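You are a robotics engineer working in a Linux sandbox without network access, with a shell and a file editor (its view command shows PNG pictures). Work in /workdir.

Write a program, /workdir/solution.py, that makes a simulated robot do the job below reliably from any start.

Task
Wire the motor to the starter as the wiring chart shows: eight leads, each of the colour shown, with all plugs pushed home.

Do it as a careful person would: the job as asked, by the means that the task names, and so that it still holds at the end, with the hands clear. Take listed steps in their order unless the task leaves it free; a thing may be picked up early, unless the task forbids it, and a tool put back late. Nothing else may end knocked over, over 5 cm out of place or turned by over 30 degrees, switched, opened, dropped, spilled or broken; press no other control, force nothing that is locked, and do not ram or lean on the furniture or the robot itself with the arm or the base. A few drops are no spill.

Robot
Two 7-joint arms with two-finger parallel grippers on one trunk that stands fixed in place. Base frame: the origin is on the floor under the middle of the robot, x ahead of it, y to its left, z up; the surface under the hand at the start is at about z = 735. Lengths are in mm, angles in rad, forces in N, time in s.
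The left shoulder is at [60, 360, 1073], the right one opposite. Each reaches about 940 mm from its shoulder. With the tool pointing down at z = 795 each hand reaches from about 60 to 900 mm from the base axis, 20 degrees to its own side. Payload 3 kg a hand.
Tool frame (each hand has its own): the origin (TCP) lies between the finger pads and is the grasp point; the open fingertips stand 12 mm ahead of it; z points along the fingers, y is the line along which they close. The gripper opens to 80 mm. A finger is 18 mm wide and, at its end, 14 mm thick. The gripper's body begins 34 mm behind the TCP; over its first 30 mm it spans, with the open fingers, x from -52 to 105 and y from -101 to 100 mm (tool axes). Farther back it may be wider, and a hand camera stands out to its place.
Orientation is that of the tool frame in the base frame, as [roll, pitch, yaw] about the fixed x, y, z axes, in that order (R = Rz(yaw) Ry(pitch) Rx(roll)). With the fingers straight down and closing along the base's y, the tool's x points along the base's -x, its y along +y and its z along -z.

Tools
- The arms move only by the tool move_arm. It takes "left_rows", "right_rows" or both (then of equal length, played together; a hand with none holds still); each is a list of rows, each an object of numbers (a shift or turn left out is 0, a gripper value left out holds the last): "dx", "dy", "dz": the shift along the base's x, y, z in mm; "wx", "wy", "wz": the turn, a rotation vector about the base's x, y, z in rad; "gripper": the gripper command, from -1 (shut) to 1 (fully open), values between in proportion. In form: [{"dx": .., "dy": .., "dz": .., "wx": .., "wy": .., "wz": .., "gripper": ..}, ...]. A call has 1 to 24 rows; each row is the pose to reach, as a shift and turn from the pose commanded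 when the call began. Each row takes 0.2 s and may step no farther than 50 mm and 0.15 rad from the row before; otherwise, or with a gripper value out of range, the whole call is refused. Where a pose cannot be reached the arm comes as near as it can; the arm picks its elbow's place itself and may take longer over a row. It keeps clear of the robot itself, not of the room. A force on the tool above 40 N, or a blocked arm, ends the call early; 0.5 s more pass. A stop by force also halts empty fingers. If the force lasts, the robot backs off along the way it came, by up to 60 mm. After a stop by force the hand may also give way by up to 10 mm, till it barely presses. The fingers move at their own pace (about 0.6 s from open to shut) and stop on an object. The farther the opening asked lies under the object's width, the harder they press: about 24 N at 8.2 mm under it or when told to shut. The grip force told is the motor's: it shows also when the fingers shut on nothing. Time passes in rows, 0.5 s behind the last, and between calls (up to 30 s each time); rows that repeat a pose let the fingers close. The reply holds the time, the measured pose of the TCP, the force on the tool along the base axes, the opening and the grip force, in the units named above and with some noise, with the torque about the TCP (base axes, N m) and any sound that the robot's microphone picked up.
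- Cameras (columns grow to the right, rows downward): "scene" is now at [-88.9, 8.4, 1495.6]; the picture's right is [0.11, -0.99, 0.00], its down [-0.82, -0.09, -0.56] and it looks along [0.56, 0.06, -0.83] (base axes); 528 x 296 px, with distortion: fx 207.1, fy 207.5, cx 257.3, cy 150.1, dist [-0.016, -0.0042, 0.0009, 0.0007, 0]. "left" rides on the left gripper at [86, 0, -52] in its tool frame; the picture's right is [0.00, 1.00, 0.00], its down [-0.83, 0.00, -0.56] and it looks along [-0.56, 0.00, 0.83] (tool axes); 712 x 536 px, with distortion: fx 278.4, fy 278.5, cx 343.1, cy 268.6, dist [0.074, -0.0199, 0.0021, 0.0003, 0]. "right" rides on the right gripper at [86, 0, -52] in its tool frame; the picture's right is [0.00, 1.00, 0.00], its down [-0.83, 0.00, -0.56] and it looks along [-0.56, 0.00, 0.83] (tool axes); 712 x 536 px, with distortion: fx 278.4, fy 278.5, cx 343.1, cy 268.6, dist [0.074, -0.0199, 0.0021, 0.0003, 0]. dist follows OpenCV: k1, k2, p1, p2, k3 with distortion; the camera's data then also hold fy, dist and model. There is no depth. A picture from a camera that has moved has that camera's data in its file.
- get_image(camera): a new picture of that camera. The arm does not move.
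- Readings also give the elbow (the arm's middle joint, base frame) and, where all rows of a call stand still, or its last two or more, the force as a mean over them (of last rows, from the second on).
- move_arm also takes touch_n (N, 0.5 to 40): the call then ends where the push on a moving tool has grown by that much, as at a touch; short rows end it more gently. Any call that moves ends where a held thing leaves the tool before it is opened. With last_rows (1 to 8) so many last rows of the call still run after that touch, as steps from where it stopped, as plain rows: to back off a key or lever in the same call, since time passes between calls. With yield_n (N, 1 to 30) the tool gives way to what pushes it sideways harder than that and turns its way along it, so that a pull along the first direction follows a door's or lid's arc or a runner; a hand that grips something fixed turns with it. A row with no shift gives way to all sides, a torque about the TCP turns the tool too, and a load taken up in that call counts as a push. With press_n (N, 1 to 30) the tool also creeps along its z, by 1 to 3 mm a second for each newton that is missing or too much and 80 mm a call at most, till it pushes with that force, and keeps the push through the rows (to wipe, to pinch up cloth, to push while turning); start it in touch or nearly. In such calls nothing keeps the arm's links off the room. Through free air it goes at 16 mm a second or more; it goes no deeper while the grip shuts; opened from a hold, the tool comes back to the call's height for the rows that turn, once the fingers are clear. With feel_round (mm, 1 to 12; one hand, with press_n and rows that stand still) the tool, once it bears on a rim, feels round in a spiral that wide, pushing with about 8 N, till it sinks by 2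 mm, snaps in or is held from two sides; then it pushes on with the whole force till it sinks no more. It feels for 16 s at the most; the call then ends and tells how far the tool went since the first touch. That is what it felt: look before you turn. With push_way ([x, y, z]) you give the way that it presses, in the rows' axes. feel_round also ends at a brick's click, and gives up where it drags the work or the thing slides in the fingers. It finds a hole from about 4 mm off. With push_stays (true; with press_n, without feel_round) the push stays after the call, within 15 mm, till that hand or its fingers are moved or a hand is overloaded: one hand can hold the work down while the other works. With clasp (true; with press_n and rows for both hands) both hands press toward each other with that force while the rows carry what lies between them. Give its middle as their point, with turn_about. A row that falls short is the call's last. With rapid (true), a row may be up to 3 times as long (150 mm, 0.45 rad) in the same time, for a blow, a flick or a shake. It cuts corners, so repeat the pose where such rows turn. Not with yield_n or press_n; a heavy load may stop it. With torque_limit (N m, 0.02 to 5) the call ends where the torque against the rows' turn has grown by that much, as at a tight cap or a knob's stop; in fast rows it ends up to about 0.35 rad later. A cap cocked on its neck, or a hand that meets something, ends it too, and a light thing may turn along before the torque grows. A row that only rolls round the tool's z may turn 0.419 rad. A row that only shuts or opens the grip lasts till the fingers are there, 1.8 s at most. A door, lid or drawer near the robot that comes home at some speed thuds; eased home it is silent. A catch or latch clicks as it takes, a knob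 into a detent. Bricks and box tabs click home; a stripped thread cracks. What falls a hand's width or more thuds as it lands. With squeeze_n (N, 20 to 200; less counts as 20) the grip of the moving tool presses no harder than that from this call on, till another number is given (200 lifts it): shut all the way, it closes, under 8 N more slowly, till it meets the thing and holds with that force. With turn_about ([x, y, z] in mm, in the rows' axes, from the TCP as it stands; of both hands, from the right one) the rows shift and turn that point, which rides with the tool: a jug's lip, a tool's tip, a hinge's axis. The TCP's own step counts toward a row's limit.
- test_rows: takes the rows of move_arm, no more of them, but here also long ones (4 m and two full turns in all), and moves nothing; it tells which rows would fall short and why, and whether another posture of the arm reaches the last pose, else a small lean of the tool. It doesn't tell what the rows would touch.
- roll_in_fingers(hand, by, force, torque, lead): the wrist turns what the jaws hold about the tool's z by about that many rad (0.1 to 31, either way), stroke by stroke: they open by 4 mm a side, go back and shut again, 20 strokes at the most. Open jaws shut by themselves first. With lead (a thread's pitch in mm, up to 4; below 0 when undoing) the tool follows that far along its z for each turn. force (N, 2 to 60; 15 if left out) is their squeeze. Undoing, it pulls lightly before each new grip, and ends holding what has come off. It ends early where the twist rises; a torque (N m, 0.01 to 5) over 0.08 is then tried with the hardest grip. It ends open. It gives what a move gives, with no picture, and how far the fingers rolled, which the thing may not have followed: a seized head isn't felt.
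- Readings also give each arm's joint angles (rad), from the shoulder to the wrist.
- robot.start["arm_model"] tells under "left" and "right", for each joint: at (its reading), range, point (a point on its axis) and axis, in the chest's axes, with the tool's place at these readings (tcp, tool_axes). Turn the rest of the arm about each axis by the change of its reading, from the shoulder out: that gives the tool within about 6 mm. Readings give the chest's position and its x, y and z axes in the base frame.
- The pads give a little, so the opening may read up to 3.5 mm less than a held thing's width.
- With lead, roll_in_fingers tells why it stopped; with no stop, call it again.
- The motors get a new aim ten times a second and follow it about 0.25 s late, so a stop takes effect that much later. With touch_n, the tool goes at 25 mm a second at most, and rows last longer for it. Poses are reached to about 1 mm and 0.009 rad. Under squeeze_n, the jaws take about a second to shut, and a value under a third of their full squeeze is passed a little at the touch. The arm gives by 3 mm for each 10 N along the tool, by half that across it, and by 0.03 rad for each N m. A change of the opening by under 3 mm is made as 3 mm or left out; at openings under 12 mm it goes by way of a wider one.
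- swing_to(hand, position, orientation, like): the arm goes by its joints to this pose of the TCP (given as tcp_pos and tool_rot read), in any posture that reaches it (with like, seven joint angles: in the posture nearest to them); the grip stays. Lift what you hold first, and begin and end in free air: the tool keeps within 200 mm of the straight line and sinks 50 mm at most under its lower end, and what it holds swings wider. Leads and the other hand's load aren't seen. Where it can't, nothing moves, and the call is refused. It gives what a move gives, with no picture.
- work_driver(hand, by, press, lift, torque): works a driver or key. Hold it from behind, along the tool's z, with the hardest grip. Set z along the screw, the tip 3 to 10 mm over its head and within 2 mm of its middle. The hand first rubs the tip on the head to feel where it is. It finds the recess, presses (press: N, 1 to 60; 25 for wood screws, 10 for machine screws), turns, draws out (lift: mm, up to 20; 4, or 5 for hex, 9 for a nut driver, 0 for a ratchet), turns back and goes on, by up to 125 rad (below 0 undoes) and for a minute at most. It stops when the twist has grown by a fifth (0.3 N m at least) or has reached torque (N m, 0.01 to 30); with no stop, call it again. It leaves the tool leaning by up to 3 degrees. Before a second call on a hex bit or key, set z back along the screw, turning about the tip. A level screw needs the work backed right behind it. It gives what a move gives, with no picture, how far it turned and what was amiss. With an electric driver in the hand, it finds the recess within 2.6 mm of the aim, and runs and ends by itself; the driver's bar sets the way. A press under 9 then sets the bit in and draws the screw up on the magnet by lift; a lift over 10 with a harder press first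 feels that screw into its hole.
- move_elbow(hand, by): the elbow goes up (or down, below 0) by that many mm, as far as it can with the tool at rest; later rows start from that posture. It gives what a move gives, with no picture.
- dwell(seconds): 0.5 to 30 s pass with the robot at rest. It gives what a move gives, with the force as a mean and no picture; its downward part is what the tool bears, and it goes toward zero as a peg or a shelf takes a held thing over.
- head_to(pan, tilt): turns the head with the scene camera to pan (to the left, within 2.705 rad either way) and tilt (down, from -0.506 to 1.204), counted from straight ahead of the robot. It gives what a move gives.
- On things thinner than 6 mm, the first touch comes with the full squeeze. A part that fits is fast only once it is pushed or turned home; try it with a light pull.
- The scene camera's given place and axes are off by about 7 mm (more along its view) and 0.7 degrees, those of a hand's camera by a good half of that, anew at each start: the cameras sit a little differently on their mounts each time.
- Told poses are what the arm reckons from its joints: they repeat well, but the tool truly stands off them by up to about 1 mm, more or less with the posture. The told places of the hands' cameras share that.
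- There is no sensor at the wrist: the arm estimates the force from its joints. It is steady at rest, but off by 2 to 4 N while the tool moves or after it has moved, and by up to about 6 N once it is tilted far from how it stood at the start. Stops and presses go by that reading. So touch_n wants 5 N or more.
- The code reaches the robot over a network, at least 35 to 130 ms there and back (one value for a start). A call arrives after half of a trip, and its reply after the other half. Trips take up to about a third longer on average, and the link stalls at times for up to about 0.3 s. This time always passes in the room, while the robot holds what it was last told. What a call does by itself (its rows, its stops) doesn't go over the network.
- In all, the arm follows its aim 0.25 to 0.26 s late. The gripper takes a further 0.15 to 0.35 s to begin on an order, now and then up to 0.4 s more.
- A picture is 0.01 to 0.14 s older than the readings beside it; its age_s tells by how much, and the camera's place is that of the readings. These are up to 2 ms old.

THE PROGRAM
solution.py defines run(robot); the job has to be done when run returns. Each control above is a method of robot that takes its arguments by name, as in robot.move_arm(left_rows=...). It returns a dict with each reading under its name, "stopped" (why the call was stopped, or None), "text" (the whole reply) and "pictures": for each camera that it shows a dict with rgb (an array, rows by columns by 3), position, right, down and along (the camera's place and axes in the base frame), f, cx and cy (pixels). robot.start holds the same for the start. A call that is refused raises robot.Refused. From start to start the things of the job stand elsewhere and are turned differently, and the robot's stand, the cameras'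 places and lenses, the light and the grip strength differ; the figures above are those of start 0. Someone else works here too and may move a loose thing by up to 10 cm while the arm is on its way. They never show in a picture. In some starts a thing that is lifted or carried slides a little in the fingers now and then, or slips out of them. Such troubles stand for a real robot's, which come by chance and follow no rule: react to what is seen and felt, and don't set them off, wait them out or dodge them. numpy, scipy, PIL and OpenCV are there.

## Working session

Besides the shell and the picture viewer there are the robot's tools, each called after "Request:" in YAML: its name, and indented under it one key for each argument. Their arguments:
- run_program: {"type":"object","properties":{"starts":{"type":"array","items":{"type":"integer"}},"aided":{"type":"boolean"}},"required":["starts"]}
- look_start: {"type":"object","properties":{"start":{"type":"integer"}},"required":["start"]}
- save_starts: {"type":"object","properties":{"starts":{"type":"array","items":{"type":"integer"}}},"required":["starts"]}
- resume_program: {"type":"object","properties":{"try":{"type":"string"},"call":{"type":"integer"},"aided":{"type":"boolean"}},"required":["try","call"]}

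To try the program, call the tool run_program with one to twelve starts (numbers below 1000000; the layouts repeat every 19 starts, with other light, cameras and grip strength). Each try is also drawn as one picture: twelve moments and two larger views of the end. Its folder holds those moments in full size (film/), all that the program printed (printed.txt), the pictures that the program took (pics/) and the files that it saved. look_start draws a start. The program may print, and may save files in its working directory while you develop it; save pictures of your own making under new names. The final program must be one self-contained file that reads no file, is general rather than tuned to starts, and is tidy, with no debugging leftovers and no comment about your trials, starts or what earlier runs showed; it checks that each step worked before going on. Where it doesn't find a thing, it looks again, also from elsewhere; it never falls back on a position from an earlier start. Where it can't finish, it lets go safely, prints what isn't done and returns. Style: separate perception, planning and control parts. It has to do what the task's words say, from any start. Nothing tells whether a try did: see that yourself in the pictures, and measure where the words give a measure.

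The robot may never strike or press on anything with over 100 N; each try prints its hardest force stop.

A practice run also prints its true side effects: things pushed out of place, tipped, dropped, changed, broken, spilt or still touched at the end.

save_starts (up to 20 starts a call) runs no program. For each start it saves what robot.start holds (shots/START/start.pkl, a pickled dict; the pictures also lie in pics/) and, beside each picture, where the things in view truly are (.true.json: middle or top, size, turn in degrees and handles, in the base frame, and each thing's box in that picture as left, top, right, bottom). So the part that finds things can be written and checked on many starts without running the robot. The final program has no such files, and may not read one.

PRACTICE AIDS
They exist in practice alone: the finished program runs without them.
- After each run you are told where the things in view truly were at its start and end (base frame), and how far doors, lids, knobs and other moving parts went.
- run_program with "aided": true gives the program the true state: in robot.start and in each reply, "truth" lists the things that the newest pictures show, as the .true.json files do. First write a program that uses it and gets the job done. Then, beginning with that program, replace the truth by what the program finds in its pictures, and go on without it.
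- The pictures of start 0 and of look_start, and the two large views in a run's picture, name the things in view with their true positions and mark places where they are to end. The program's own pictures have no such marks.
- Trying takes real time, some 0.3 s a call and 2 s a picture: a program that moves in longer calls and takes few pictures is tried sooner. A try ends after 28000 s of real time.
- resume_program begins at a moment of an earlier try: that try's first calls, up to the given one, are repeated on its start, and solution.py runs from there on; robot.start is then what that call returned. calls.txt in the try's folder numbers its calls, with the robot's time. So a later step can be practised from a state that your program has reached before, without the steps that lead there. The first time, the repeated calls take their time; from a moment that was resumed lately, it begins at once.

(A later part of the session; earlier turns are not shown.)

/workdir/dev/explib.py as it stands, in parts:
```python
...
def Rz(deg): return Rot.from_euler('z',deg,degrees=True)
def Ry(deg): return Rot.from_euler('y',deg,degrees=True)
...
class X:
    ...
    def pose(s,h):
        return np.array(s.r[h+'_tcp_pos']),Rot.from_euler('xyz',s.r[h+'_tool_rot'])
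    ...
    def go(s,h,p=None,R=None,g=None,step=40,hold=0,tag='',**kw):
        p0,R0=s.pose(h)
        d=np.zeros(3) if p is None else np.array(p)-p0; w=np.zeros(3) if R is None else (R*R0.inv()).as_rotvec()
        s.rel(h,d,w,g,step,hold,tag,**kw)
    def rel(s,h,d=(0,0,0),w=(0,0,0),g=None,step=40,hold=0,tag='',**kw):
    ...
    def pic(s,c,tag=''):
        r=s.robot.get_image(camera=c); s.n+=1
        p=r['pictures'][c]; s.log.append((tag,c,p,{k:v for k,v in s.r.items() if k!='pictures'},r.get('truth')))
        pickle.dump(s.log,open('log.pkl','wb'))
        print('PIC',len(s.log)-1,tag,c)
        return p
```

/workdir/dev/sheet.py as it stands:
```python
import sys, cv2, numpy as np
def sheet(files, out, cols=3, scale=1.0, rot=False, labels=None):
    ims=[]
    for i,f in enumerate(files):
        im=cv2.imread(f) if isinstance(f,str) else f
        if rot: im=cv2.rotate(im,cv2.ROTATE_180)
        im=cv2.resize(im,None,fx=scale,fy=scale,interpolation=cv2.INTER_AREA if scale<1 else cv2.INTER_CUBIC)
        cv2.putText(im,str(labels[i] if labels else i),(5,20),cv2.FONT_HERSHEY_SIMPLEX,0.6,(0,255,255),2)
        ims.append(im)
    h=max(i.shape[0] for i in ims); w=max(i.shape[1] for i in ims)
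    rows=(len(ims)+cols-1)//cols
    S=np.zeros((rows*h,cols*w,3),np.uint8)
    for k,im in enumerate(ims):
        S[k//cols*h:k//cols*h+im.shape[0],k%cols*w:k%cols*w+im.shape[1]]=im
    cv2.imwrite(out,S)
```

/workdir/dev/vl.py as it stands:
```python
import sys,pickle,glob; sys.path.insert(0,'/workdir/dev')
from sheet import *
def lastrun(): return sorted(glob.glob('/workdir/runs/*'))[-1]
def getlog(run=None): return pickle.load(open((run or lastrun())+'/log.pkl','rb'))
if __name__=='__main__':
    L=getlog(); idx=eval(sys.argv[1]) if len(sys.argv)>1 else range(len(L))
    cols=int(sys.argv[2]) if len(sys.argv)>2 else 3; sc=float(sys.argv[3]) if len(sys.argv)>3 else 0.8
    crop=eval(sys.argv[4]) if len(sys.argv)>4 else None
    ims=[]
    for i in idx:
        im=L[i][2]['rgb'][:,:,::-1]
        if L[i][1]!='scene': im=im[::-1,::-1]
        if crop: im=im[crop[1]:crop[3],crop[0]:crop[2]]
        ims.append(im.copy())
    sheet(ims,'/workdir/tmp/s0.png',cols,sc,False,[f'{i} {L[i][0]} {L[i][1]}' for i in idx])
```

View /workdir/tmp/s0.png

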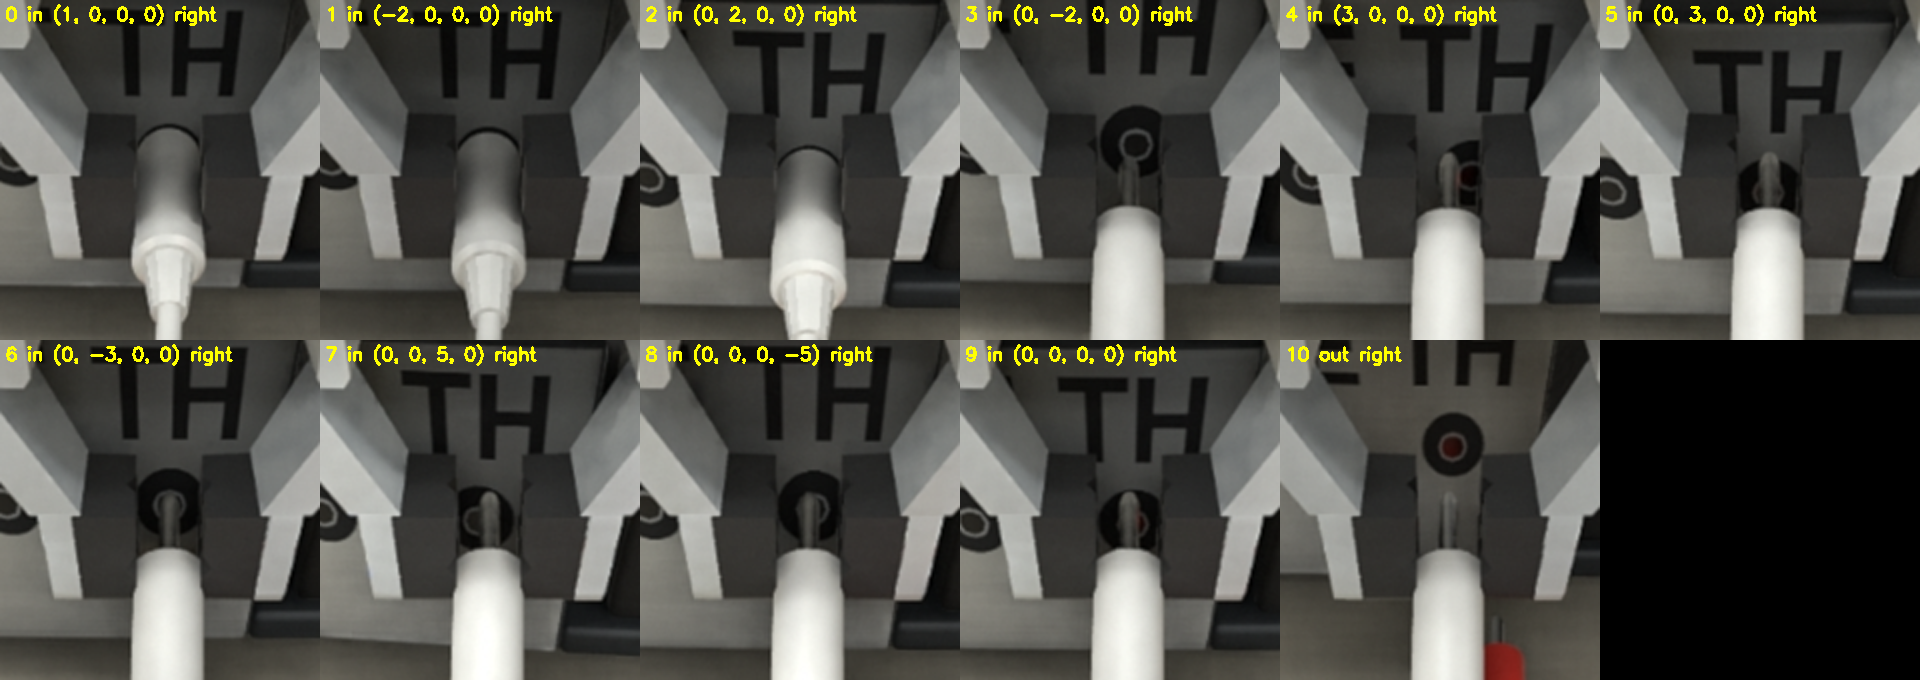

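```bash
cd /workdir; cat > tmp/e.py <<'E'
def run(robot):
    x=X(robot); h='right'
    a=np.radians(5); ax=np.array([np.cos(a),np.sin(a),0]); c=np.array([512,47,741.])-ax*4
    x.go('left',[430,400,1000],Rz(-90)*Ry(-25)*D)
    x.go(h,c+[0,0,60],Rz(5)*D,g=-0.35,hold=2)
    x.go(h,c+[0,0,7.7],Rz(5)*D,step=15,hold=1)
    z0=x.pose(h)[0][2]-741
    x.rel(h,g=-1,hold=3,tag='shut',squeeze_n=100)
    x.rel(h,[0,0,100],step=20); x.pic('left','100')
    x.rel(h,[-30,0,100],step=20); x.pic('left','200')
    x.rel(h,[-20,0,100],step=20); x.pic('left','300')
    x.go('left',[430,400,1100],Rz(-90)*Ry(-45)*D)
    x.rel(h,[0,0,100],step=20); x.pic('left','400')
    x.rel(h,[0,0,80],step=20); x.pic('left','480');x.pic(h,'480');x.pic('scene')
    x.go('left',[430,400,1000],Rz(-90)*Ry(-25)*D)
    S=np.array([573.2,-91.7,769.4+z0])
    x.go(h,S-[100,-100,-300],D,step=25);x.pic('left','down')
    x.go(h,S-[60,0,-50],D,step=25);x.pic('left','down')
    x.go(h,S-[37,0,0],D,step=25,hold=1)
    x.go(h,S-[37,0,0],D,hold=1,tag='pre')
    x.rel(h,[30,0,0],step=2.5,touch_n=20,tag='PUSH');
    x.rel(h,g=-0.6,hold=2,tag='open')
    x.rel(h,[0,0,60],step=20)
    x.go(h,[470,0,920],D);x.pic(h,'after');x.pic('left','after')
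E
cat dev/explib.py tmp/e.py > solution.py
```

```text
(no output)
```

Request:
run_program:
  starts: [0]
  aided: true

```text
start 0: the program ran to its end; ended at 36 s after 30 calls; force stops 0; side effects: none; picture: runs/008_start0/film.png
truly, at the start (base frame, mm): red patch lead middle [355.0, 338.0, 739.0]; red plug middle [467.0, 382.0, 741.0], turned 94.0 degrees; red plug middle [471.0, 310.0, 741.0], turned 94.0 degrees; yellow patch lead middle [289.0, -204.0, 733.0]; yellow plug middle [395.0, -148.0, 741.0], turned 100.0 degrees; yellow plug middle [407.0, -219.0, 741.0], turned 100.0 degrees; blue patch lead middle [392.0, 290.0, 738.0]; blue plug middle [498.0, 344.0, 741.0], turned 99.0 degrees; blue plug middle [510.0, 273.0, 741.0], turned 99.0 degrees; yellow patch lead middle [374.0, 180.0, 738.0]; yellow plug middle [484.0, 227.0, 741.0], turned 96.0 degrees; yellow plug middle [491.0, 156.0, 741.0], turned 96.0 degrees; blue patch lead middle [323.0, -6.0, 737.0]; blue plug middle [410.0, 78.0, 741.0], turned 116.0 degrees; blue plug middle [440.0, 12.0, 741.0], turned 116.0 degrees; red patch lead middle [401.0, -122.0, 738.0]
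truly, at the end (base frame, mm): red patch lead middle [355.0, 338.0, 739.0]; red plug middle [467.0, 382.0, 741.0], turned 94.0 degrees; red plug middle [471.0, 310.0, 741.0], turned 94.0 degrees; yellow patch lead middle [289.0, -204.0, 733.0]; yellow plug middle [395.0, -148.0, 741.0], turned 100.0 degrees; yellow plug middle [407.0, -219.0, 741.0], turned 100.0 degrees; blue patch lead middle [392.0, 290.0, 738.0]; blue plug middle [498.0, 344.0, 741.0], turned 99.0 degrees; blue plug middle [510.0, 273.0, 741.0], turned 99.0 degrees; yellow patch lead middle [374.0, 180.0, 738.0]; yellow plug middle [484.0, 227.0, 741.0], turned 96.0 degrees; yellow plug middle [491.0, 156.0, 741.0], turned 96.0 degrees; blue patch lead middle [331.0, 13.0, 737.0]; blue plug middle [433.0, 97.0, 741.0], turned 118.0 degrees; blue plug middle [441.0, 11.0, 741.0], turned 116.0 degrees; red patch lead middle [401.0, -122.0, 738.0]
 3.5 left [430.5, 399.9, 1000.3] [-3.138, 0.434, 1.569] F [0.7, 0.6, 0.4] gap 80.0 0.1 None []
 6.0 right [508.5, 45.8, 801.0] [-3.142, -0.002, -3.054] F [-0.1, 0.1, -1.0] gap 26.4 0.0 None []
 7.6 right [507.5, 46.7, 748.7] [-3.142, -0.002, -3.054] F [0.7, -0.1, -1.6] gap 26.4 0.1 None []
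shut 9.4 right [507.7, 46.5, 748.8] [-3.142, 0.003, -3.054] F [0.7, -0.9, -2.1] gap 10.7 23.8 None []
 11.1 right [507.5, 46.7, 848.7] [-3.142, 0.002, -3.056] F [1.6, -0.1, -1.7] gap 10.7 23.9 None []
PIC 0 100 left
 13.0 right [477.6, 47.6, 948.6] [-3.142, 0.002, -3.054] F [0.0, 0.0, -2.6] gap 10.7 23.8 None []
PIC 1 200 left
 15.0 right [457.3, 47.0, 1048.3] [-3.142, 0.003, -3.054] F [0.5, -0.1, -1.3] gap 10.7 23.7 None []
PIC 2 300 left
 16.4 left [429.2, 399.8, 1100.2] [3.129, 0.782, 1.566] F [1.1, -0.8, 0.0] gap 80.0 0.1 None []
 18.0 right [458.2, 46.7, 1148.5] [-3.142, 0.002, -3.054] F [-0.3, 1.3, -1.2] gap 10.7 23.7 None []
PIC 3 400 left
 19.6 right [457.5, 47.2, 1228.0] [-3.142, 0.002, -3.054] F [-1.3, 0.9, -1.5] gap 10.7 24.0 None []
PIC 4 480 left
PIC 5 480 right
PIC 6  scene
 21.2 left [429.8, 400.2, 1000.0] [-3.135, 0.442, 1.571] F [1.4, -0.1, 0.6] gap 80.0 0.0 None []
 23.2 right [473.5, 7.9, 1077.1] [-3.142, -0.003, 3.141] F [0.2, 1.4, -1.9] gap 10.7 24.5 None []
PIC 7 down left
 26.2 right [513.6, -90.8, 827.4] [-3.14, 0.002, -3.142] F [0.3, -1.6, -1.3] gap 10.7 24.0 None []
PIC 8 down left
 27.8 right [535.6, -91.9, 776.9] [-3.14, 0.002, -3.14] F [0.1, 0.3, -1.7] gap 10.7 23.9 None []
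pre 28.9 right [536.6, -91.9, 777.0] [-3.14, 0.002, -3.142] F [1.0, 0.9, -1.9] gap 10.7 24.5 None []
PUSH 31.9 right [555.6, -92.1, 776.7] [3.14, -0.009, -3.14] F [-1.2, 0.0, -1.8] gap 10.7 24.4 stopped in row 11 (right hand): the force on the tool changed by as much as was asked; the commanded pose now lies on the row's line, as far along as the tool got ['heard: snap', "stopped in row 11 (right hand): the force on the tool changed by as much as was asked; the commanded pose now lies on the row's line, as far along as the tool got"]
open 33.5 right [555.6, -92.1, 777.5] [3.138, 0.0, 3.138] F [1.5, 0.5, -1.5] gap 15.7 0.1 None []
 34.7 right [555.9, -92.0, 837.5] [3.138, 0.0, 3.138] F [-0.5, 0.3, -1.7] gap 15.7 0.1 None []
 36.1 right [470.0, 0.1, 919.8] [3.14, 0.0, 3.136] F [-0.1, -0.9, -0.9] gap 15.7 0.1 None []
PIC 9 after right
PIC 10 after left
```

```bash
cd /workdir; grep -E "shut|PUSH|^pre|open" $(ls -d runs/* | tail -1)/printed.txt | cut -c1-150; python3 dev/vl.py "range(len(L))" 4 0.66
```

```text
shut 9.4 right [507.7, 46.5, 748.8] [-3.142, 0.003, -3.054] F [0.7, -0.9, -2.1] gap 10.7 23.8 None []
pre 28.9 right [536.6, -91.9, 777.0] [-3.14, 0.002, -3.142] F [1.0, 0.9, -1.9] gap 10.7 24.5 None []
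PUSH 31.9 right [555.6, -92.1, 776.7] [3.14, -0.009, -3.14] F [-1.2, 0.0, -1.8] gap 10.7 24.4 stopped in row 11 (right hand): the force on the tool ch
open 33.5 right [555.6, -92.1, 777.5] [3.138, 0.0, 3.138] F [1.5, 0.5, -1.5] gap 15.7 0.1 None []
```

View /workdir/tmp/s0.png

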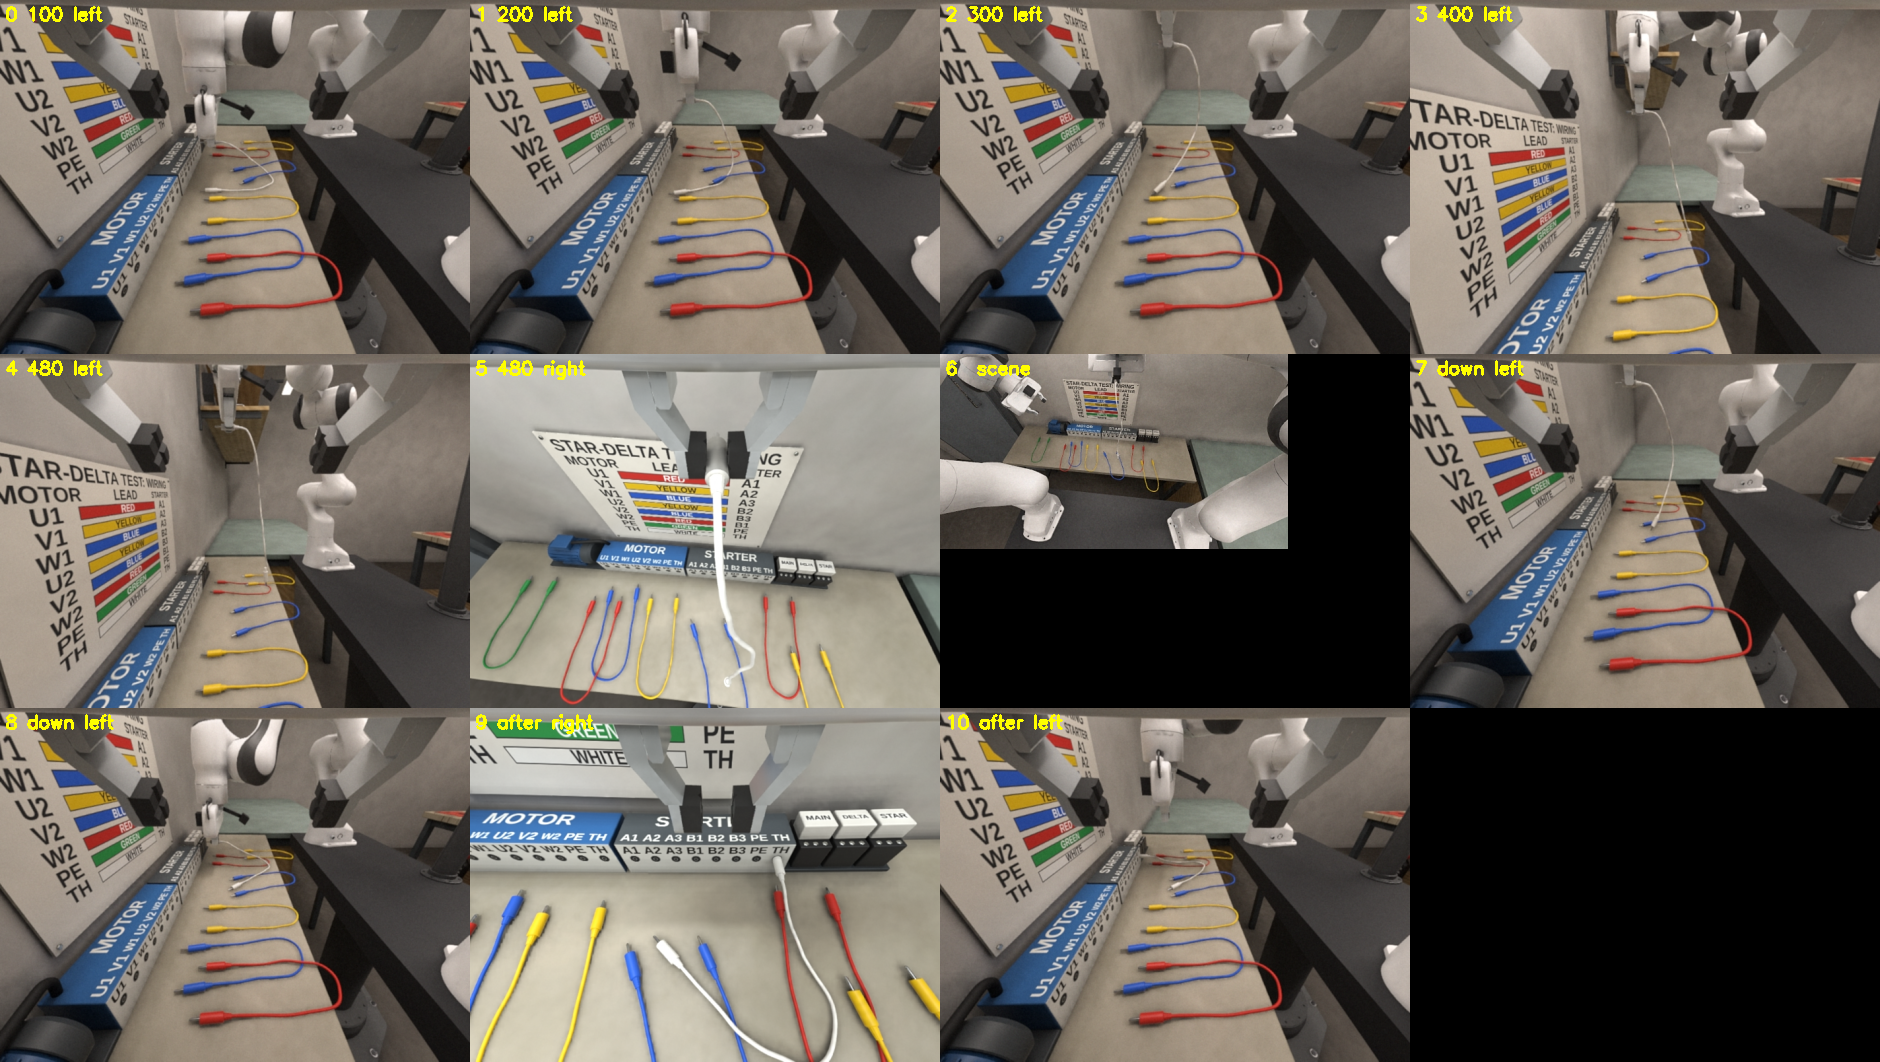

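```bash
cd /workdir; cat > tmp/e.py <<'E'
def run(robot):
    x=X(robot); h='right'
    x.go('left',[400,500,1000],D)
    x.go(h,[400,-250,950],D)
    def plugs():
        x.pic(h,'look'); t=x.log[-1][4]; t=t['things'] if isinstance(t,dict) else t
        return [p for p in t if p['name']=='yellow plug' and p['centre'][1]<-100]
    P=plugs(); print(P)
    for rep in range(5):
        if not P: break
        p=min(P,key=lambda p:p['centre'][1])
        a=p['yaw']-90; ax=Rz(a).apply([1,0,0]); c=np.array(p['centre'])-ax*4
        x.go(h,c+[0,0,60],Rz(a)*D,g=-0.35,hold=2)
        Q=plugs(); print('hover',[(q['centre'],q['yaw']) for q in Q])
        if not Q: break
        p=min(Q,key=lambda q:np.linalg.norm(np.array(q['centre'])-p['centre']))
        a=p['yaw']-90; ax=Rz(a).apply([1,0,0]); c=np.array(p['centre'])-ax*4
        x.go(h,c+[0,0,7.5],Rz(a)*D,step=15,hold=1)
        x.rel(h,g=-1,hold=1,tag='shut'); x.pic(h,'shut')
        for k,d in enumerate([[0,0,100],[0,0,150],[0,-60,0],[0,60,0],[0,0,-150],[0,0,-80]]):
            x.rel(h,d,step=25,tag='carry')
            if k in (1,5): x.pic(h,'carry%d'%k)
            if x.r[h+'_finger_gap']<5: break
        if x.r[h+'_finger_gap']>5: x.go(h,c+[0,0,9],step=15)
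        x.rel(h,g=-0.35,hold=2)
        x.go(h,[c[0]-40,c[1]+30,900],D)
        P=plugs()
E
cat dev/explib.py tmp/e.py > solution.py
```

```text
(no output)
```

Request:
run_program:
  starts: [1,2,3,4,5,6,7,8,9,10,11,12]
  aided: true

```text
start 1: the program ran to its end; ended at 88 s after 82 calls; force stops 0; side effects: none; picture: runs/009_start1/film.png
truly, at the start (base frame, mm): red patch lead middle [443.0, 394.0, 738.0]; red plug middle [573.0, 386.0, 741.0], turned 72.0 degrees; red plug middle [508.0, 291.0, 741.0], turned 52.0 degrees; yellow patch lead middle [406.0, -271.0, 736.0]; yellow plug middle [524.0, -249.0, 741.0], turned 83.0 degrees; yellow plug middle [515.0, -320.0, 741.0], turned 83.0 degrees; blue patch lead middle [514.0, 311.0, 738.0]; blue plug middle [628.0, 347.0, 741.0], turned 90.0 degrees; blue plug middle [627.0, 275.0, 741.0], turned 90.0 degrees; yellow patch lead middle [461.0, 200.0, 738.0]; yellow plug middle [576.0, 233.0, 741.0], turned 88.0 degrees; yellow plug middle [574.0, 161.0, 741.0], turned 88.0 degrees; blue patch lead middle [429.0, -80.0, 738.0]; blue plug middle [500.0, 15.0, 741.0], turned 124.0 degrees; blue plug middle [543.0, -44.0, 741.0], turned 127.0 degrees; red patch lead middle [449.0, -91.0, 739.0]
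truly, at the end (base frame, mm): red patch lead middle [443.0, 394.0, 738.0]; red plug middle [573.0, 386.0, 741.0], turned 72.0 degrees; red plug middle [508.0, 291.0, 741.0], turned 52.0 degrees; yellow patch lead middle [442.0, -327.0, 738.0]; yellow plug middle [544.0, -247.0, 741.0], turned 120.0 degrees; yellow plug middle [551.0, -324.0, 741.0], turned 115.0 degrees; blue patch lead middle [514.0, 311.0, 738.0]; blue plug middle [628.0, 347.0, 741.0], turned 90.0 degrees; blue plug middle [627.0, 275.0, 741.0], turned 90.0 degrees; yellow patch lead middle [461.0, 200.0, 738.0]; yellow plug middle [576.0, 233.0, 741.0], turned 88.0 degrees; yellow plug middle [574.0, 161.0, 741.0], turned 88.0 degrees; blue patch lead middle [429.0, -80.0, 738.0]; blue plug middle [500.0, 15.0, 741.0], turned 124.0 degrees; blue plug middle [543.0, -44.0, 741.0], turned 127.0 degrees; red patch lead middle [449.0, -91.0, 739.0]
2 None []
shut 56.2 right [546.9, -323.8, 748.8] [3.141, -0.002, -2.774] F [-0.5, 0.4, 0.1] gap 10.8 25.6 None []
PIC 16 shut right
carry 57.8 right [546.1, -323.7, 849.0] [3.141, -0.002, -2.772] F [-1.7, -0.4, -1.4] gap 10.8 26.3 None []
carry 59.8 right [546.9, -323.7, 998.7] [3.141, -0.002, -2.774] F [0.1, 0.4, -2.3] gap 10.8 26.0 None []
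PIC 17 carry1 right
carry 61.2 right [546.7, -383.8, 998.3] [3.141, -0.002, -2.774] F [-1.0, 0.2, -1.6] gap 10.8 25.8 None []
carry 62.4 right [546.7, -323.6, 998.7] [3.14, 0.0, -2.774] F [-1.3, -0.3, -1.1] gap 10.8 25.7 None []
carry 64.1 right [546.5, -324.3, 848.8] [3.138, 0.002, -2.775] F [-0.7, -0.7, -1.5] gap 10.8 26.2 None []
carry 65.5 right [546.9, -323.7, 768.1] [3.136, 0.0, -2.773] F [-0.2, 1.5, -1.0] gap 10.8 25.5 None []
PIC 18 carry5 right
 66.7 right [546.1, -323.8, 751.0] [3.136, 0.0, -2.775] F [0.1, 0.4, -1.4] gap 10.8 26.1 None []
 68.3 right [546.1, -323.9, 750.9] [3.136, 0.0, -2.775] F [0.2, 0.4, -1.5] gap 25.8 0.1 None []
 69.6 right [506.0, -292.9, 899.9] [-3.138, 0.002, -3.14] F [0.5, 0.6, -3.1] gap 25.8 0.1 None []
PIC 19 look right
 71.5 right [546.6, -325.0, 801.0] [3.14, -0.002, -2.742] F [0.5, -0.4, -0.3] gap 25.8 0.0 None []
PIC 20 look right
hover [([544.0, -245.0, 741.0], 120.0), ([550.0, -323.0, 741.0], 113.0)]
 73.3 right [546.5, -324.4, 748.6] [3.14, -0.002, -2.744] F [-1.0, 1.3, -0.5] gap 25.8 0.1 None []
shut 74.7 right [546.5, -324.4, 748.6] [3.14, -0.002, -2.744] F [-1.0, 1.3, -0.5] gap 10.8 26.4 None []
PIC 21 shut right
carry 76.2 right [545.8, -323.8, 847.8] [3.14, -0.002, -2.742] F [-0.7, 0.8, -1.7] gap 10.8 26.1 None []
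carry 78.0 right [546.2, -323.9, 997.9] [3.14, -0.004, -2.744] F [-0.6, 0.8, -2.0] gap 10.8 26.3 None []
PIC 22 carry1 right
carry 79.3 right [545.8, -384.5, 998.9] [3.14, 0.0, -2.744] F [-1.3, 0.1, -1.8] gap 10.8 25.8 None []
carry 80.5 right [546.1, -324.3, 998.1] [3.14, -0.002, -2.744] F [-1.3, 1.0, -0.5] gap 10.8 25.8 None []
carry 82.3 right [546.5, -324.7, 848.5] [3.14, 0.0, -2.744] F [-1.6, 0.1, -1.0] gap 10.8 26.2 None []
carry 83.7 right [546.0, -324.2, 768.1] [3.14, 0.0, -2.744] F [-1.5, 0.7, -0.7] gap 10.8 25.9 None []
PIC 23 carry5 right
 84.8 right [546.5, -324.4, 750.1] [3.14, -0.002, -2.742] F [-1.1, 0.9, -1.5] gap 10.8 25.8 None []
 86.3 right [546.5, -324.4, 750.0] [3.14, -0.002, -2.744] F [-1.1, 0.8, -1.6] gap 25.8 0.0 None []
 87.7 right [505.8, -294.6, 900.3] [-3.138, 0.005, -3.14] F [-0.5, -0.5, -1.7] gap 25.8 0.0 None []
PIC 24 look right

start 2: the program ran to its end; ended at 92 s after 88 calls; force stops 0; side effects: none; picture: runs/009_start2/film.png
truly, at the start (base frame, mm): red patch lead middle [392.0, 282.0, 738.0]; red plug middle [512.0, 303.0, 741.0], turned 82.0 degrees; red plug middle [497.0, 232.0, 741.0], turned 87.0 degrees; yellow patch lead middle [400.0, -410.0, 738.0]; yellow plug middle [513.0, -370.0, 741.0], turned 92.0 degrees; yellow plug middle [515.0, -442.0, 741.0], turned 92.0 degrees; blue patch lead middle [414.0, 161.0, 738.0]; blue plug middle [527.0, 197.0, 741.0], turned 90.0 degrees; blue plug middle [527.0, 125.0, 741.0], turned 90.0 degrees; yellow patch lead middle [329.0, 112.0, 738.0]; yellow plug middle [439.0, 161.0, 741.0], turned 100.0 degrees; yellow plug middle [445.0, 91.0, 741.0], turned 97.0 degrees; blue patch lead middle [370.0, -183.0, 738.0]; blue plug middle [481.0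, -138.0, 741.0], turned 94.0 degrees; blue plug middle [487.0, -210.0, 741.0], turned 94.0 degrees; red patch lead middle [381.0, -297.0, 738.0]
truly, at the end (base frame, mm): red patch lead middle [392.0, 282.0, 738.0]; red plug middle [512.0, 303.0, 741.0], turned 82.0 degrees; red plug middle [497.0, 232.0, 741.0], turned 87.0 degrees; yellow patch lead middle [408.0, -422.0, 738.0]; yellow plug middle [528.0, -373.0, 741.0], turned 104.0 degrees; yellow plug middle [513.0, -444.0, 741.0], turned 101.0 degrees; blue patch lead middle [414.0, 161.0, 738.0]; blue plug middle [527.0, 197.0, 741.0], turned 90.0 degrees; blue plug middle [527.0, 125.0, 741.0], turned 90.0 degrees; yellow patch lead middle [329.0, 112.0, 738.0]; yellow plug middle [439.0, 161.0, 741.0], turned 100.0 degrees; yellow plug middle [445.0, 91.0, 741.0], turned 97.0 degrees; blue patch lead middle [370.0, -183.0, 738.0]; blue plug middle [481.0, -138.0, 741.0], turned 94.0 degrees; blue plug middle [487.0, -210.0, 741.0], turned 94.0 degrees; red patch lead middle [381.0, -297.0, 738.0]
ne []
shut 61.9 right [510.3, -443.3, 748.4] [-3.136, -0.002, -3.011] F [-0.3, 0.8, 1.5] gap 10.6 30.3 None []
PIC 17 shut right
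carry 63.6 right [510.1, -442.9, 847.9] [-3.136, -0.004, -3.011] F [-0.8, 0.2, -0.3] gap 10.6 30.6 None []
carry 65.3 right [510.1, -442.7, 998.6] [-3.136, -0.004, -3.012] F [0.2, 1.4, -0.2] gap 10.6 30.5 None []
PIC 18 carry1 right
carry 66.6 right [510.2, -503.1, 998.9] [-3.136, -0.002, -3.012] F [0.5, 1.4, -0.1] gap 10.6 29.9 None []
carry 67.7 right [510.1, -442.7, 998.1] [-3.136, -0.002, -3.012] F [-0.7, 0.2, 1.3] gap 10.6 30.4 None []
carry 69.6 right [510.6, -442.8, 847.8] [-3.136, -0.002, -3.011] F [-0.1, 1.0, 0.1] gap 10.6 29.8 None []
carry 71.0 right [510.6, -443.3, 768.7] [-3.136, 0.0, -3.011] F [0.3, 2.1, -0.1] gap 10.6 29.8 None []
PIC 19 carry5 right
 72.1 right [509.4, -443.0, 749.4] [-3.136, -0.002, -3.011] F [-1.1, 1.0, 0.2] gap 10.6 30.1 None []
 73.6 right [509.5, -443.1, 749.2] [-3.136, -0.002, -3.011] F [-1.0, 0.9, 0.1] gap 25.6 0.0 None []
 75.0 right [470.6, -413.7, 900.1] [-3.14, 0.002, 3.136] F [0.4, 0.8, -1.2] gap 25.6 0.0 None []
PIC 20 look right
 76.6 right [509.1, -443.4, 800.9] [3.134, 0.002, -2.983] F [0.9, 1.1, -0.3] gap 25.6 0.1 None []
PIC 21 look right
hover [([530.0, -370.0, 741.0], 104.0), ([514.0, -443.0, 741.0], 99.0)]
 78.3 right [510.6, -444.2, 749.5] [-3.138, 0.0, -2.983] F [-0.9, 1.3, 0.3] gap 25.6 0.2 None []
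shut 79.7 right [510.5, -444.1, 749.4] [-3.138, -0.002, -2.983] F [-0.8, 1.2, 0.2] gap 10.6 29.9 None []
PIC 22 shut right
carry 81.1 right [510.1, -443.7, 849.3] [-3.138, -0.002, -2.981] F [0.3, 1.5, -0.2] gap 10.6 30.4 None []
carry 82.9 right [510.4, -443.8, 998.5] [-3.138, -0.002, -2.983] F [2.1, 1.0, 0.4] gap 10.6 30.0 None []
PIC 23 carry1 right
carry 84.1 right [510.6, -504.2, 999.3] [-3.14, -0.002, -2.983] F [-0.4, 2.2, -0.2] gap 10.6 29.7 None []
carry 85.3 right [510.8, -444.2, 999.2] [-3.138, 0.0, -2.983] F [0.0, 0.1, 0.2] gap 10.6 29.8 None []
carry 87.0 right [510.4, -444.2, 848.7] [-3.138, 0.0, -2.983] F [-0.7, 0.9, 0.0] gap 10.6 30.1 None []
carry 88.4 right [510.8, -444.3, 769.4] [-3.138, 0.0, -2.983] F [0.4, 0.2, 1.1] gap 10.6 30.1 None []
PIC 24 carry5 right
 89.4 right [509.3, -443.2, 749.3] [-3.138, 0.0, -2.983] F [0.7, 1.7, 0.0] gap 10.6 30.2 None []
 90.8 right [509.3, -443.3, 749.2] [-3.138, 0.0, -2.983] F [0.6, 1.8, 0.0] gap 25.6 0.0 None []
 92.1 right [470.4, -413.4, 900.5] [-3.134, -0.004, -3.14] F [0.1, 0.9, 0.9] gap 25.6 0.0 None []
PIC 25 look right

start 3: the program ran to its end; ended at 105 s after 88 calls; force stops 0; side effects: none; picture: runs/009_start3/film.png
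truly, at the start (base frame, mm): red patch lead middle [340.0, 338.0, 738.0]; red plug middle [453.0, 374.0, 741.0], turned 90.0 degrees; red plug middle [454.0, 302.0, 741.0], turned 90.0 degrees; yellow patch lead middle [319.0, -261.0, 738.0]; yellow plug middle [437.0, -246.0, 741.0], turned 80.0 degrees; yellow plug middle [424.0, -317.0, 741.0], turned 80.0 degrees; blue patch lead middle [342.0, 233.0, 738.0]; blue plug middle [461.0, 242.0, 741.0], turned 77.0 degrees; blue plug middle [444.0, 172.0, 741.0], turned 77.0 degrees; yellow patch lead middle [350.0, 82.0, 738.0]; yellow plug middle [460.0, 128.0, 741.0], turned 95.0 degrees; yellow plug middle [467.0, 57.0, 741.0], turned 95.0 degrees; blue patch lead middle [327.0, -131.0, 738.0]; blue plug middle [439.0, -91.0, 741.0], turned 92.0 degrees; blue plug middle [443.0, -163.0, 741.0], turned 92.0 degrees; red patch lead middle [327.0, -147.0, 738.0]
truly, at the end (base frame, mm): red patch lead middle [340.0, 338.0, 738.0]; red plug middle [453.0, 374.0, 741.0], turned 90.0 degrees; red plug middle [454.0, 302.0, 741.0], turned 90.0 degrees; yellow patch lead middle [320.0, -290.0, 738.0]; yellow plug middle [442.0, -255.0, 741.0], turned 98.0 degrees; yellow plug middle [425.0, -316.0, 741.0], turned 95.0 degrees; blue patch lead middle [342.0, 233.0, 738.0]; blue plug middle [461.0, 242.0, 741.0], turned 77.0 degrees; blue plug middle [444.0, 172.0, 741.0], turned 77.0 degrees; yellow patch lead middle [350.0, 82.0, 738.0]; yellow plug middle [460.0, 128.0, 741.0], turned 95.0 degrees; yellow plug middle [467.0, 57.0, 741.0], turned 95.0 degrees; blue patch lead middle [327.0, -131.0, 738.0]; blue plug middle [439.0, -91.0, 741.0], turned 92.0 degrees; blue plug middle [443.0, -163.0, 741.0],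 turned 92.0 degrees; red patch lead middle [327.0, -147.0, 738.0]
 None []
shut 67.2 right [420.0, -316.5, 748.8] [-3.14, 0.0, -3.138] F [-0.1, -0.9, 2.8] gap 10.6 40.2 None []
PIC 17 shut right
carry 68.9 right [419.7, -315.8, 848.5] [-3.14, 0.002, -3.14] F [1.0, 0.5, -0.5] gap 10.6 40.1 None []
carry 71.5 right [419.9, -316.5, 999.0] [-3.14, 0.002, -3.14] F [-0.2, -2.3, 0.4] gap 10.6 40.3 None []
PIC 18 carry1 right
carry 72.9 right [420.0, -376.3, 998.6] [-3.14, 0.002, -3.14] F [2.1, 0.6, 0.4] gap 10.6 40.1 None []
carry 74.1 right [419.8, -316.1, 998.6] [-3.14, 0.002, -3.14] F [0.4, -2.4, 1.0] gap 10.6 40.0 None []
carry 75.9 right [420.0, -315.8, 848.2] [-3.14, 0.002, -3.14] F [-0.7, -1.1, 1.7] gap 10.6 40.3 None []
carry 77.5 right [420.8, -316.1, 768.2] [-3.14, 0.002, -3.138] F [-0.6, -1.0, 3.7] gap 10.6 40.1 None []
PIC 19 carry5 right
 78.8 right [419.7, -316.6, 750.4] [3.141, 0.002, -3.14] F [-1.0, -1.1, 1.3] gap 10.6 39.6 None []
 80.3 right [419.6, -316.6, 750.5] [3.141, 0.002, -3.14] F [-0.9, -1.0, 1.3] gap 25.5 0.1 None []
 82.6 right [379.5, -287.1, 899.9] [-3.14, 0.004, -3.14] F [0.9, -0.1, -2.3] gap 25.5 0.1 None []
PIC 20 look right
 85.3 right [420.7, -316.1, 801.1] [3.14, -0.002, -3.11] F [-1.4, -2.0, 0.3] gap 25.5 0.0 None []
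PIC 21 look right
hover [([444.0, -251.0, 741.0], 97.0), ([424.0, -316.0, 741.0], 92.0)]
 87.1 right [419.1, -316.2, 748.2] [3.14, -0.002, -3.103] F [-0.6, 0.2, 1.9] gap 25.5 0.1 None []
shut 88.5 right [419.6, -316.2, 748.3] [3.14, -0.002, -3.103] F [-0.1, 0.9, 1.0] gap 10.6 39.7 None []
PIC 22 shut right
carry 90.4 right [419.3, -316.7, 848.3] [-3.142, -0.002, -3.103] F [0.0, 0.2, -0.7] gap 10.6 39.7 None []
carry 92.2 right [419.8, -315.8, 998.1] [-3.142, -0.002, -3.103] F [1.0, 1.2, 0.8] gap 10.6 39.9 None []
PIC 23 carry1 right
carry 93.6 right [419.8, -376.5, 998.0] [-3.142, -0.002, -3.103] F [-0.2, 3.5, -1.2] gap 10.6 39.7 None []
carry 95.5 right [419.1, -317.1, 998.6] [-3.142, -0.002, -3.103] F [1.7, 0.2, 0.8] gap 10.6 40.2 None []
carry 97.5 right [419.4, -317.0, 848.5] [-3.142, -0.002, -3.103] F [-0.3, 0.2, 0.4] gap 10.6 39.9 None []
carry 99.2 right [419.5, -317.0, 768.7] [-3.138, 0.004, -3.102] F [-1.0, -1.7, 1.1] gap 10.6 39.9 None []
PIC 24 carry5 right
 100.4 right [420.4, -316.3, 750.1] [-3.138, 0.003, -3.1] F [-1.5, -0.1, 1.1] gap 10.6 40.0 None []
 102.0 right [420.3, -315.9, 750.1] [-3.138, 0.003, -3.1] F [-0.6, 0.0, 1.4] gap 25.5 0.0 None []
 104.4 right [379.7, -286.4, 899.3] [-3.142, -0.003, 3.136] F [0.3, -0.8, 0.8] gap 25.5 0.0 None []
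PIC 25 look right

start 4: the program ran to its end; ended at 95 s after 88 calls; force stops 0; side effects: none; picture: runs/009_start4/film.png
truly, at the start (base frame, mm): red patch lead middle [338.0, 341.0, 739.0]; red plug middle [450.0, 383.0, 741.0], turned 93.0 degrees; red plug middle [454.0, 311.0, 741.0], turned 93.0 degrees; yellow patch lead middle [360.0, -268.0, 738.0]; yellow plug middle [478.0, -246.0, 741.0], turned 83.0 degrees; yellow plug middle [469.0, -318.0, 741.0], turned 83.0 degrees; blue patch lead middle [386.0, 306.0, 738.0]; blue plug middle [501.0, 340.0, 741.0], turned 89.0 degrees; blue plug middle [499.0, 268.0, 741.0], turned 89.0 degrees; yellow patch lead middle [390.0, 170.0, 738.0]; yellow plug middle [492.0, 232.0, 741.0], turned 103.0 degrees; yellow plug middle [509.0, 162.0, 741.0], turned 103.0 degrees; blue patch lead middle [377.0, -42.0, 738.0]; blue plug middle [491.0, -7.0, 741.0], turned 89.0 degrees; blue plug middle [490.0, -79.0, 741.0], turned 89.0 degrees; red patch lead middle [290.0, -151.0, 733.0]
truly, at the end (base frame, mm): red patch lead middle [338.0, 341.0, 739.0]; red plug middle [450.0, 383.0, 741.0], turned 93.0 degrees; red plug middle [454.0, 311.0, 741.0], turned 93.0 degrees; yellow patch lead middle [367.0, -288.0, 738.0]; yellow plug middle [491.0, -254.0, 741.0], turned 97.0 degrees; yellow plug middle [470.0, -321.0, 741.0], turned 93.0 degrees; blue patch lead middle [386.0, 306.0, 738.0]; blue plug middle [501.0, 340.0, 741.0], turned 89.0 degrees; blue plug middle [499.0, 268.0, 741.0], turned 89.0 degrees; yellow patch lead middle [390.0, 170.0, 738.0]; yellow plug middle [492.0, 232.0, 741.0], turned 103.0 degrees; yellow plug middle [509.0, 162.0, 741.0], turned 103.0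 degrees; blue patch lead middle [377.0, -42.0, 738.0]; blue plug middle [491.0, -7.0, 741.0], turned 89.0 degrees; blue plug middle [490.0, -79.0, 741.0], turned 89.0 degrees; red patch lead middle [290.0, -151.0, 733.0]
5.8 0.1 None []
shut 63.5 right [466.2, -319.6, 748.5] [-3.142, 0.002, 3.103] F [1.6, -1.1, 0.6] gap 10.6 24.0 None []
PIC 17 shut right
carry 65.1 right [465.8, -319.5, 848.2] [-3.14, 0.0, 3.103] F [0.3, -0.3, 0.4] gap 10.6 24.4 None []
carry 66.9 right [466.3, -319.9, 999.3] [-3.142, 0.002, 3.103] F [-1.0, -0.7, 0.1] gap 10.6 23.9 None []
PIC 18 carry1 right
carry 68.3 right [465.7, -379.8, 998.8] [-3.14, 0.002, 3.103] F [0.3, 0.8, 0.2] gap 10.6 23.8 None []
carry 69.5 right [466.7, -320.0, 998.5] [-3.142, 0.002, 3.103] F [0.0, -1.5, -0.1] gap 10.6 23.9 None []
carry 71.3 right [465.8, -320.1, 848.6] [-3.142, 0.004, 3.102] F [-0.2, -0.8, 1.8] gap 10.6 24.5 None []
carry 72.7 right [466.1, -319.7, 768.5] [-3.142, 0.002, 3.103] F [0.3, -0.4, 1.1] gap 10.6 24.2 None []
PIC 19 carry5 right
 73.8 right [465.8, -319.7, 750.4] [-3.142, 0.002, 3.103] F [-0.1, 0.2, 0.7] gap 10.6 24.0 None []
 75.4 right [465.8, -319.9, 750.2] [-3.142, 0.002, 3.103] F [0.1, 0.0, 0.6] gap 25.8 0.0 None []
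 76.8 right [426.5, -290.3, 899.7] [-3.14, 0.003, -3.14] F [0.9, -0.2, 0.1] gap 25.8 0.1 None []
PIC 20 look right
 78.6 right [465.5, -321.2, 801.2] [3.138, -0.004, -3.122] F [0.3, -1.5, 1.4] gap 25.8 0.0 None []
PIC 21 look right
hover [([491.0, -252.0, 741.0], 96.0), ([470.0, -321.0, 741.0], 91.0)]
 80.5 right [466.4, -320.3, 748.2] [3.138, -0.004, -3.121] F [0.1, -0.4, 1.2] gap 25.8 0.0 None []
shut 81.8 right [466.5, -320.3, 748.5] [-3.14, 0.004, -3.128] F [0.3, -0.3, 0.9] gap 11.0 24.3 None []
PIC 22 shut right
carry 83.4 right [465.8, -320.4, 849.0] [-3.14, 0.004, -3.128] F [0.0, -0.1, -1.0] gap 10.6 23.9 None []
carry 85.2 right [466.0, -321.0, 999.3] [-3.14, 0.004, -3.128] F [-0.2, -0.5, -0.4] gap 10.6 23.9 None []
PIC 23 carry1 right
carry 86.6 right [465.7, -380.7, 998.5] [3.141, 0.004, -3.128] F [-0.1, 0.5, -0.1] gap 10.6 23.7 None []
carry 87.8 right [466.5, -321.0, 998.4] [-3.14, 0.004, -3.128] F [-0.3, -1.8, 0.5] gap 10.6 23.3 None []
carry 89.7 right [465.9, -320.9, 848.0] [-3.14, 0.005, -3.128] F [1.2, -0.4, 1.0] gap 10.6 24.2 None []
carry 91.1 right [466.0, -321.2, 768.5] [-3.14, 0.005, -3.128] F [-0.6, -0.6, 0.6] gap 10.6 23.7 None []
PIC 24 carry5 right
 92.2 right [465.9, -320.7, 749.7] [-3.14, 0.004, -3.128] F [-0.2, -1.0, 1.5] gap 10.6 23.9 None []
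 93.8 right [465.8, -320.6, 749.7] [-3.14, 0.004, -3.128] F [-0.2, -1.0, 1.4] gap 25.8 0.1 None []
 95.2 right [426.0, -291.3, 899.7] [3.14, 0.0, -3.136] F [0.9, -0.1, 0.2] gap 25.8 0.1 None []
PIC 25 look right

start 5: the program ran to its end; ended at 95 s after 88 calls; force stops 0; side effects: none; picture: runs/009_start5/film.png
truly, at the start (base frame, mm): red patch lead middle [454.0, 351.0, 739.0]; red plug middle [556.0, 410.0, 741.0], turned 104.0 degrees; red plug middle [572.0, 353.0, 741.0], turned 106.0 degrees; yellow patch lead middle [451.0, -337.0, 738.0]; yellow plug middle [559.0, -287.0, 741.0], turned 97.0 degrees; yellow plug middle [568.0, -359.0, 741.0], turned 97.0 degrees; blue patch lead middle [436.0, 273.0, 739.0]; blue plug middle [548.0, 289.0, 741.0], turned 78.0 degrees; blue plug middle [550.0, 232.0, 741.0], turned 87.0 degrees; yellow patch lead middle [432.0, 132.0, 738.0]; yellow plug middle [546.0, 169.0, 741.0], turned 90.0 degrees; yellow plug middle [547.0, 97.0, 741.0], turned 90.0 degrees; blue patch lead middle [386.0, -32.0, 739.0]; blue plug middle [503.0, -52.0, 741.0], turned 60.0 degrees; blue plug middle [469.0, -119.0, 741.0], turned 65.0 degrees; red patch lead middle [465.0, -115.0, 738.0]
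truly, at the end (base frame, mm): red patch lead middle [454.0, 351.0, 739.0]; red plug middle [556.0, 410.0, 741.0], turned 104.0 degrees; red plug middle [572.0, 353.0, 741.0], turned 106.0 degrees; yellow patch lead middle [467.0, -336.0, 738.0]; yellow plug middle [588.0, -281.0, 741.0], turned 106.0 degrees; yellow plug middle [569.0, -361.0, 741.0], turned 104.0 degrees; blue patch lead middle [436.0, 273.0, 739.0]; blue plug middle [548.0, 289.0, 741.0], turned 78.0 degrees; blue plug middle [550.0, 232.0, 741.0], turned 87.0 degrees; yellow patch lead middle [432.0, 132.0, 738.0]; yellow plug middle [546.0, 169.0, 741.0], turned 90.0 degrees; yellow plug middle [547.0, 97.0, 741.0], turned 90.0 degrees; blue patch lead middle [386.0, -32.0, 739.0]; blue plug middle [503.0, -52.0, 741.0], turned 60.0 degrees; blue plug middle [469.0, -119.0, 741.0], turned 65.0 degrees; red patch lead middle [465.0, -115.0, 738.0]
.5, 748.6] [-3.136, -0.002, -2.934] F [-1.1, -0.3, -2.5] gap 10.6 30.3 None []
PIC 17 shut right
carry 65.2 right [565.1, -359.7, 848.5] [-3.136, -0.002, -2.934] F [-0.2, -0.3, -2.7] gap 10.6 30.0 None []
carry 67.0 right [565.0, -359.3, 998.3] [-3.136, -0.002, -2.934] F [-0.5, -0.9, -1.8] gap 10.6 30.0 None []
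PIC 18 carry1 right
carry 68.4 right [565.5, -419.4, 998.3] [-3.136, 0.0, -2.934] F [0.1, 0.3, -1.7] gap 10.6 30.5 None []
carry 69.6 right [565.3, -359.4, 998.3] [-3.136, -0.002, -2.934] F [0.0, -1.6, -2.0] gap 10.6 30.0 None []
carry 71.4 right [565.8, -359.9, 848.4] [-3.136, 0.0, -2.934] F [-0.5, -0.3, 0.4] gap 10.6 29.6 None []
carry 72.8 right [566.1, -359.3, 769.4] [-3.136, 0.0, -2.934] F [0.1, -1.0, -0.9] gap 10.6 30.1 None []
PIC 19 carry5 right
 73.9 right [565.1, -360.2, 749.5] [-3.136, 0.0, -2.934] F [0.3, 0.3, 0.5] gap 10.6 30.0 None []
 75.5 right [565.0, -360.3, 749.1] [-3.136, -0.002, -2.934] F [1.0, 0.0, -0.4] gap 25.5 0.1 None []
 77.0 right [524.2, -329.9, 900.0] [-3.141, 0.0, -3.138] F [-1.3, -0.9, -0.8] gap 25.5 0.1 None []
PIC 20 look right
 78.8 right [564.7, -361.1, 801.0] [3.138, 0.004, -2.917] F [-0.7, 0.2, -1.7] gap 25.5 0.1 None []
PIC 21 look right
hover [([577.0, -286.0, 741.0], 109.0), ([568.0, -360.0, 741.0], 103.0)]
 80.6 right [563.4, -360.3, 748.6] [-3.14, -0.002, -2.911] F [0.4, -0.5, -0.6] gap 25.5 0.2 None []
shut 82.0 right [563.4, -360.3, 748.5] [-3.14, -0.002, -2.911] F [0.4, -0.5, -0.5] gap 10.8 29.9 None []
PIC 22 shut right
carry 83.6 right [564.0, -360.4, 848.7] [-3.14, -0.002, -2.911] F [-0.4, 0.1, -3.3] gap 10.8 29.6 None []
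carry 85.4 right [563.5, -360.9, 998.2] [-3.141, -0.006, -2.911] F [0.3, -0.1, -3.1] gap 10.8 29.7 None []
PIC 23 carry1 right
carry 86.7 right [564.0, -420.4, 998.5] [-3.141, -0.006, -2.911] F [-0.4, 0.1, -2.5] gap 10.8 30.1 None []
carry 87.9 right [563.6, -361.0, 998.6] [-3.141, -0.006, -2.911] F [0.0, -2.2, -3.0] gap 10.8 30.0 None []
carry 89.7 right [564.2, -361.0, 848.9] [-3.141, -0.004, -2.911] F [-1.6, -1.2, -1.2] gap 10.8 30.1 None []
carry 91.1 right [563.7, -360.4, 768.5] [-3.141, -0.006, -2.911] F [-0.2, -0.7, -1.3] gap 10.8 30.5 None []
PIC 24 carry5 right
 92.3 right [564.3, -361.5, 750.2] [-3.141, -0.006, -2.911] F [-1.4, 1.0, 0.1] gap 10.8 29.9 None []
 93.9 right [564.3, -361.5, 750.1] [-3.141, -0.006, -2.911] F [-1.4, 1.0, -0.1] gap 25.8 0.1 None []
 95.3 right [524.4, -330.8, 899.4] [-3.138, 0.004, 3.138] F [-0.3, 0.1, -2.1] gap 25.8 0.0 None []
PIC 25 look right

start 6: the program ran to its end; ended at 97 s after 88 calls; force stops 0; side effects: none; picture: runs/009_start6/film.png
truly, at the start (base frame, mm): red patch lead middle [428.0, 308.0, 738.0]; red plug middle [548.0, 311.0, 741.0], turned 74.0 degrees; red plug middle [528.0, 242.0, 741.0], turned 74.0 degrees; yellow patch lead middle [430.0, -465.0, 738.0]; yellow plug middle [512.0, -378.0, 741.0], turned 119.0 degrees; yellow plug middle [547.0, -441.0, 741.0], turned 119.0 degrees; blue patch lead middle [459.0, 172.0, 738.0]; blue plug middle [574.0, 205.0, 741.0], turned 88.0 degrees; blue plug middle [572.0, 133.0, 741.0], turned 88.0 degrees; yellow patch lead middle [444.0, 45.0, 738.0]; yellow plug middle [553.0, 93.0, 741.0], turned 96.0 degrees; yellow plug middle [561.0, 21.0, 741.0], turned 96.0 degrees; blue patch lead middle [391.0, -164.0, 737.0];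 blue plug middle [505.0, -129.0, 741.0], turned 90.0 degrees; blue plug middle [505.0, -200.0, 741.0], turned 90.0 degrees; red patch lead middle [372.0, -299.0, 737.0]
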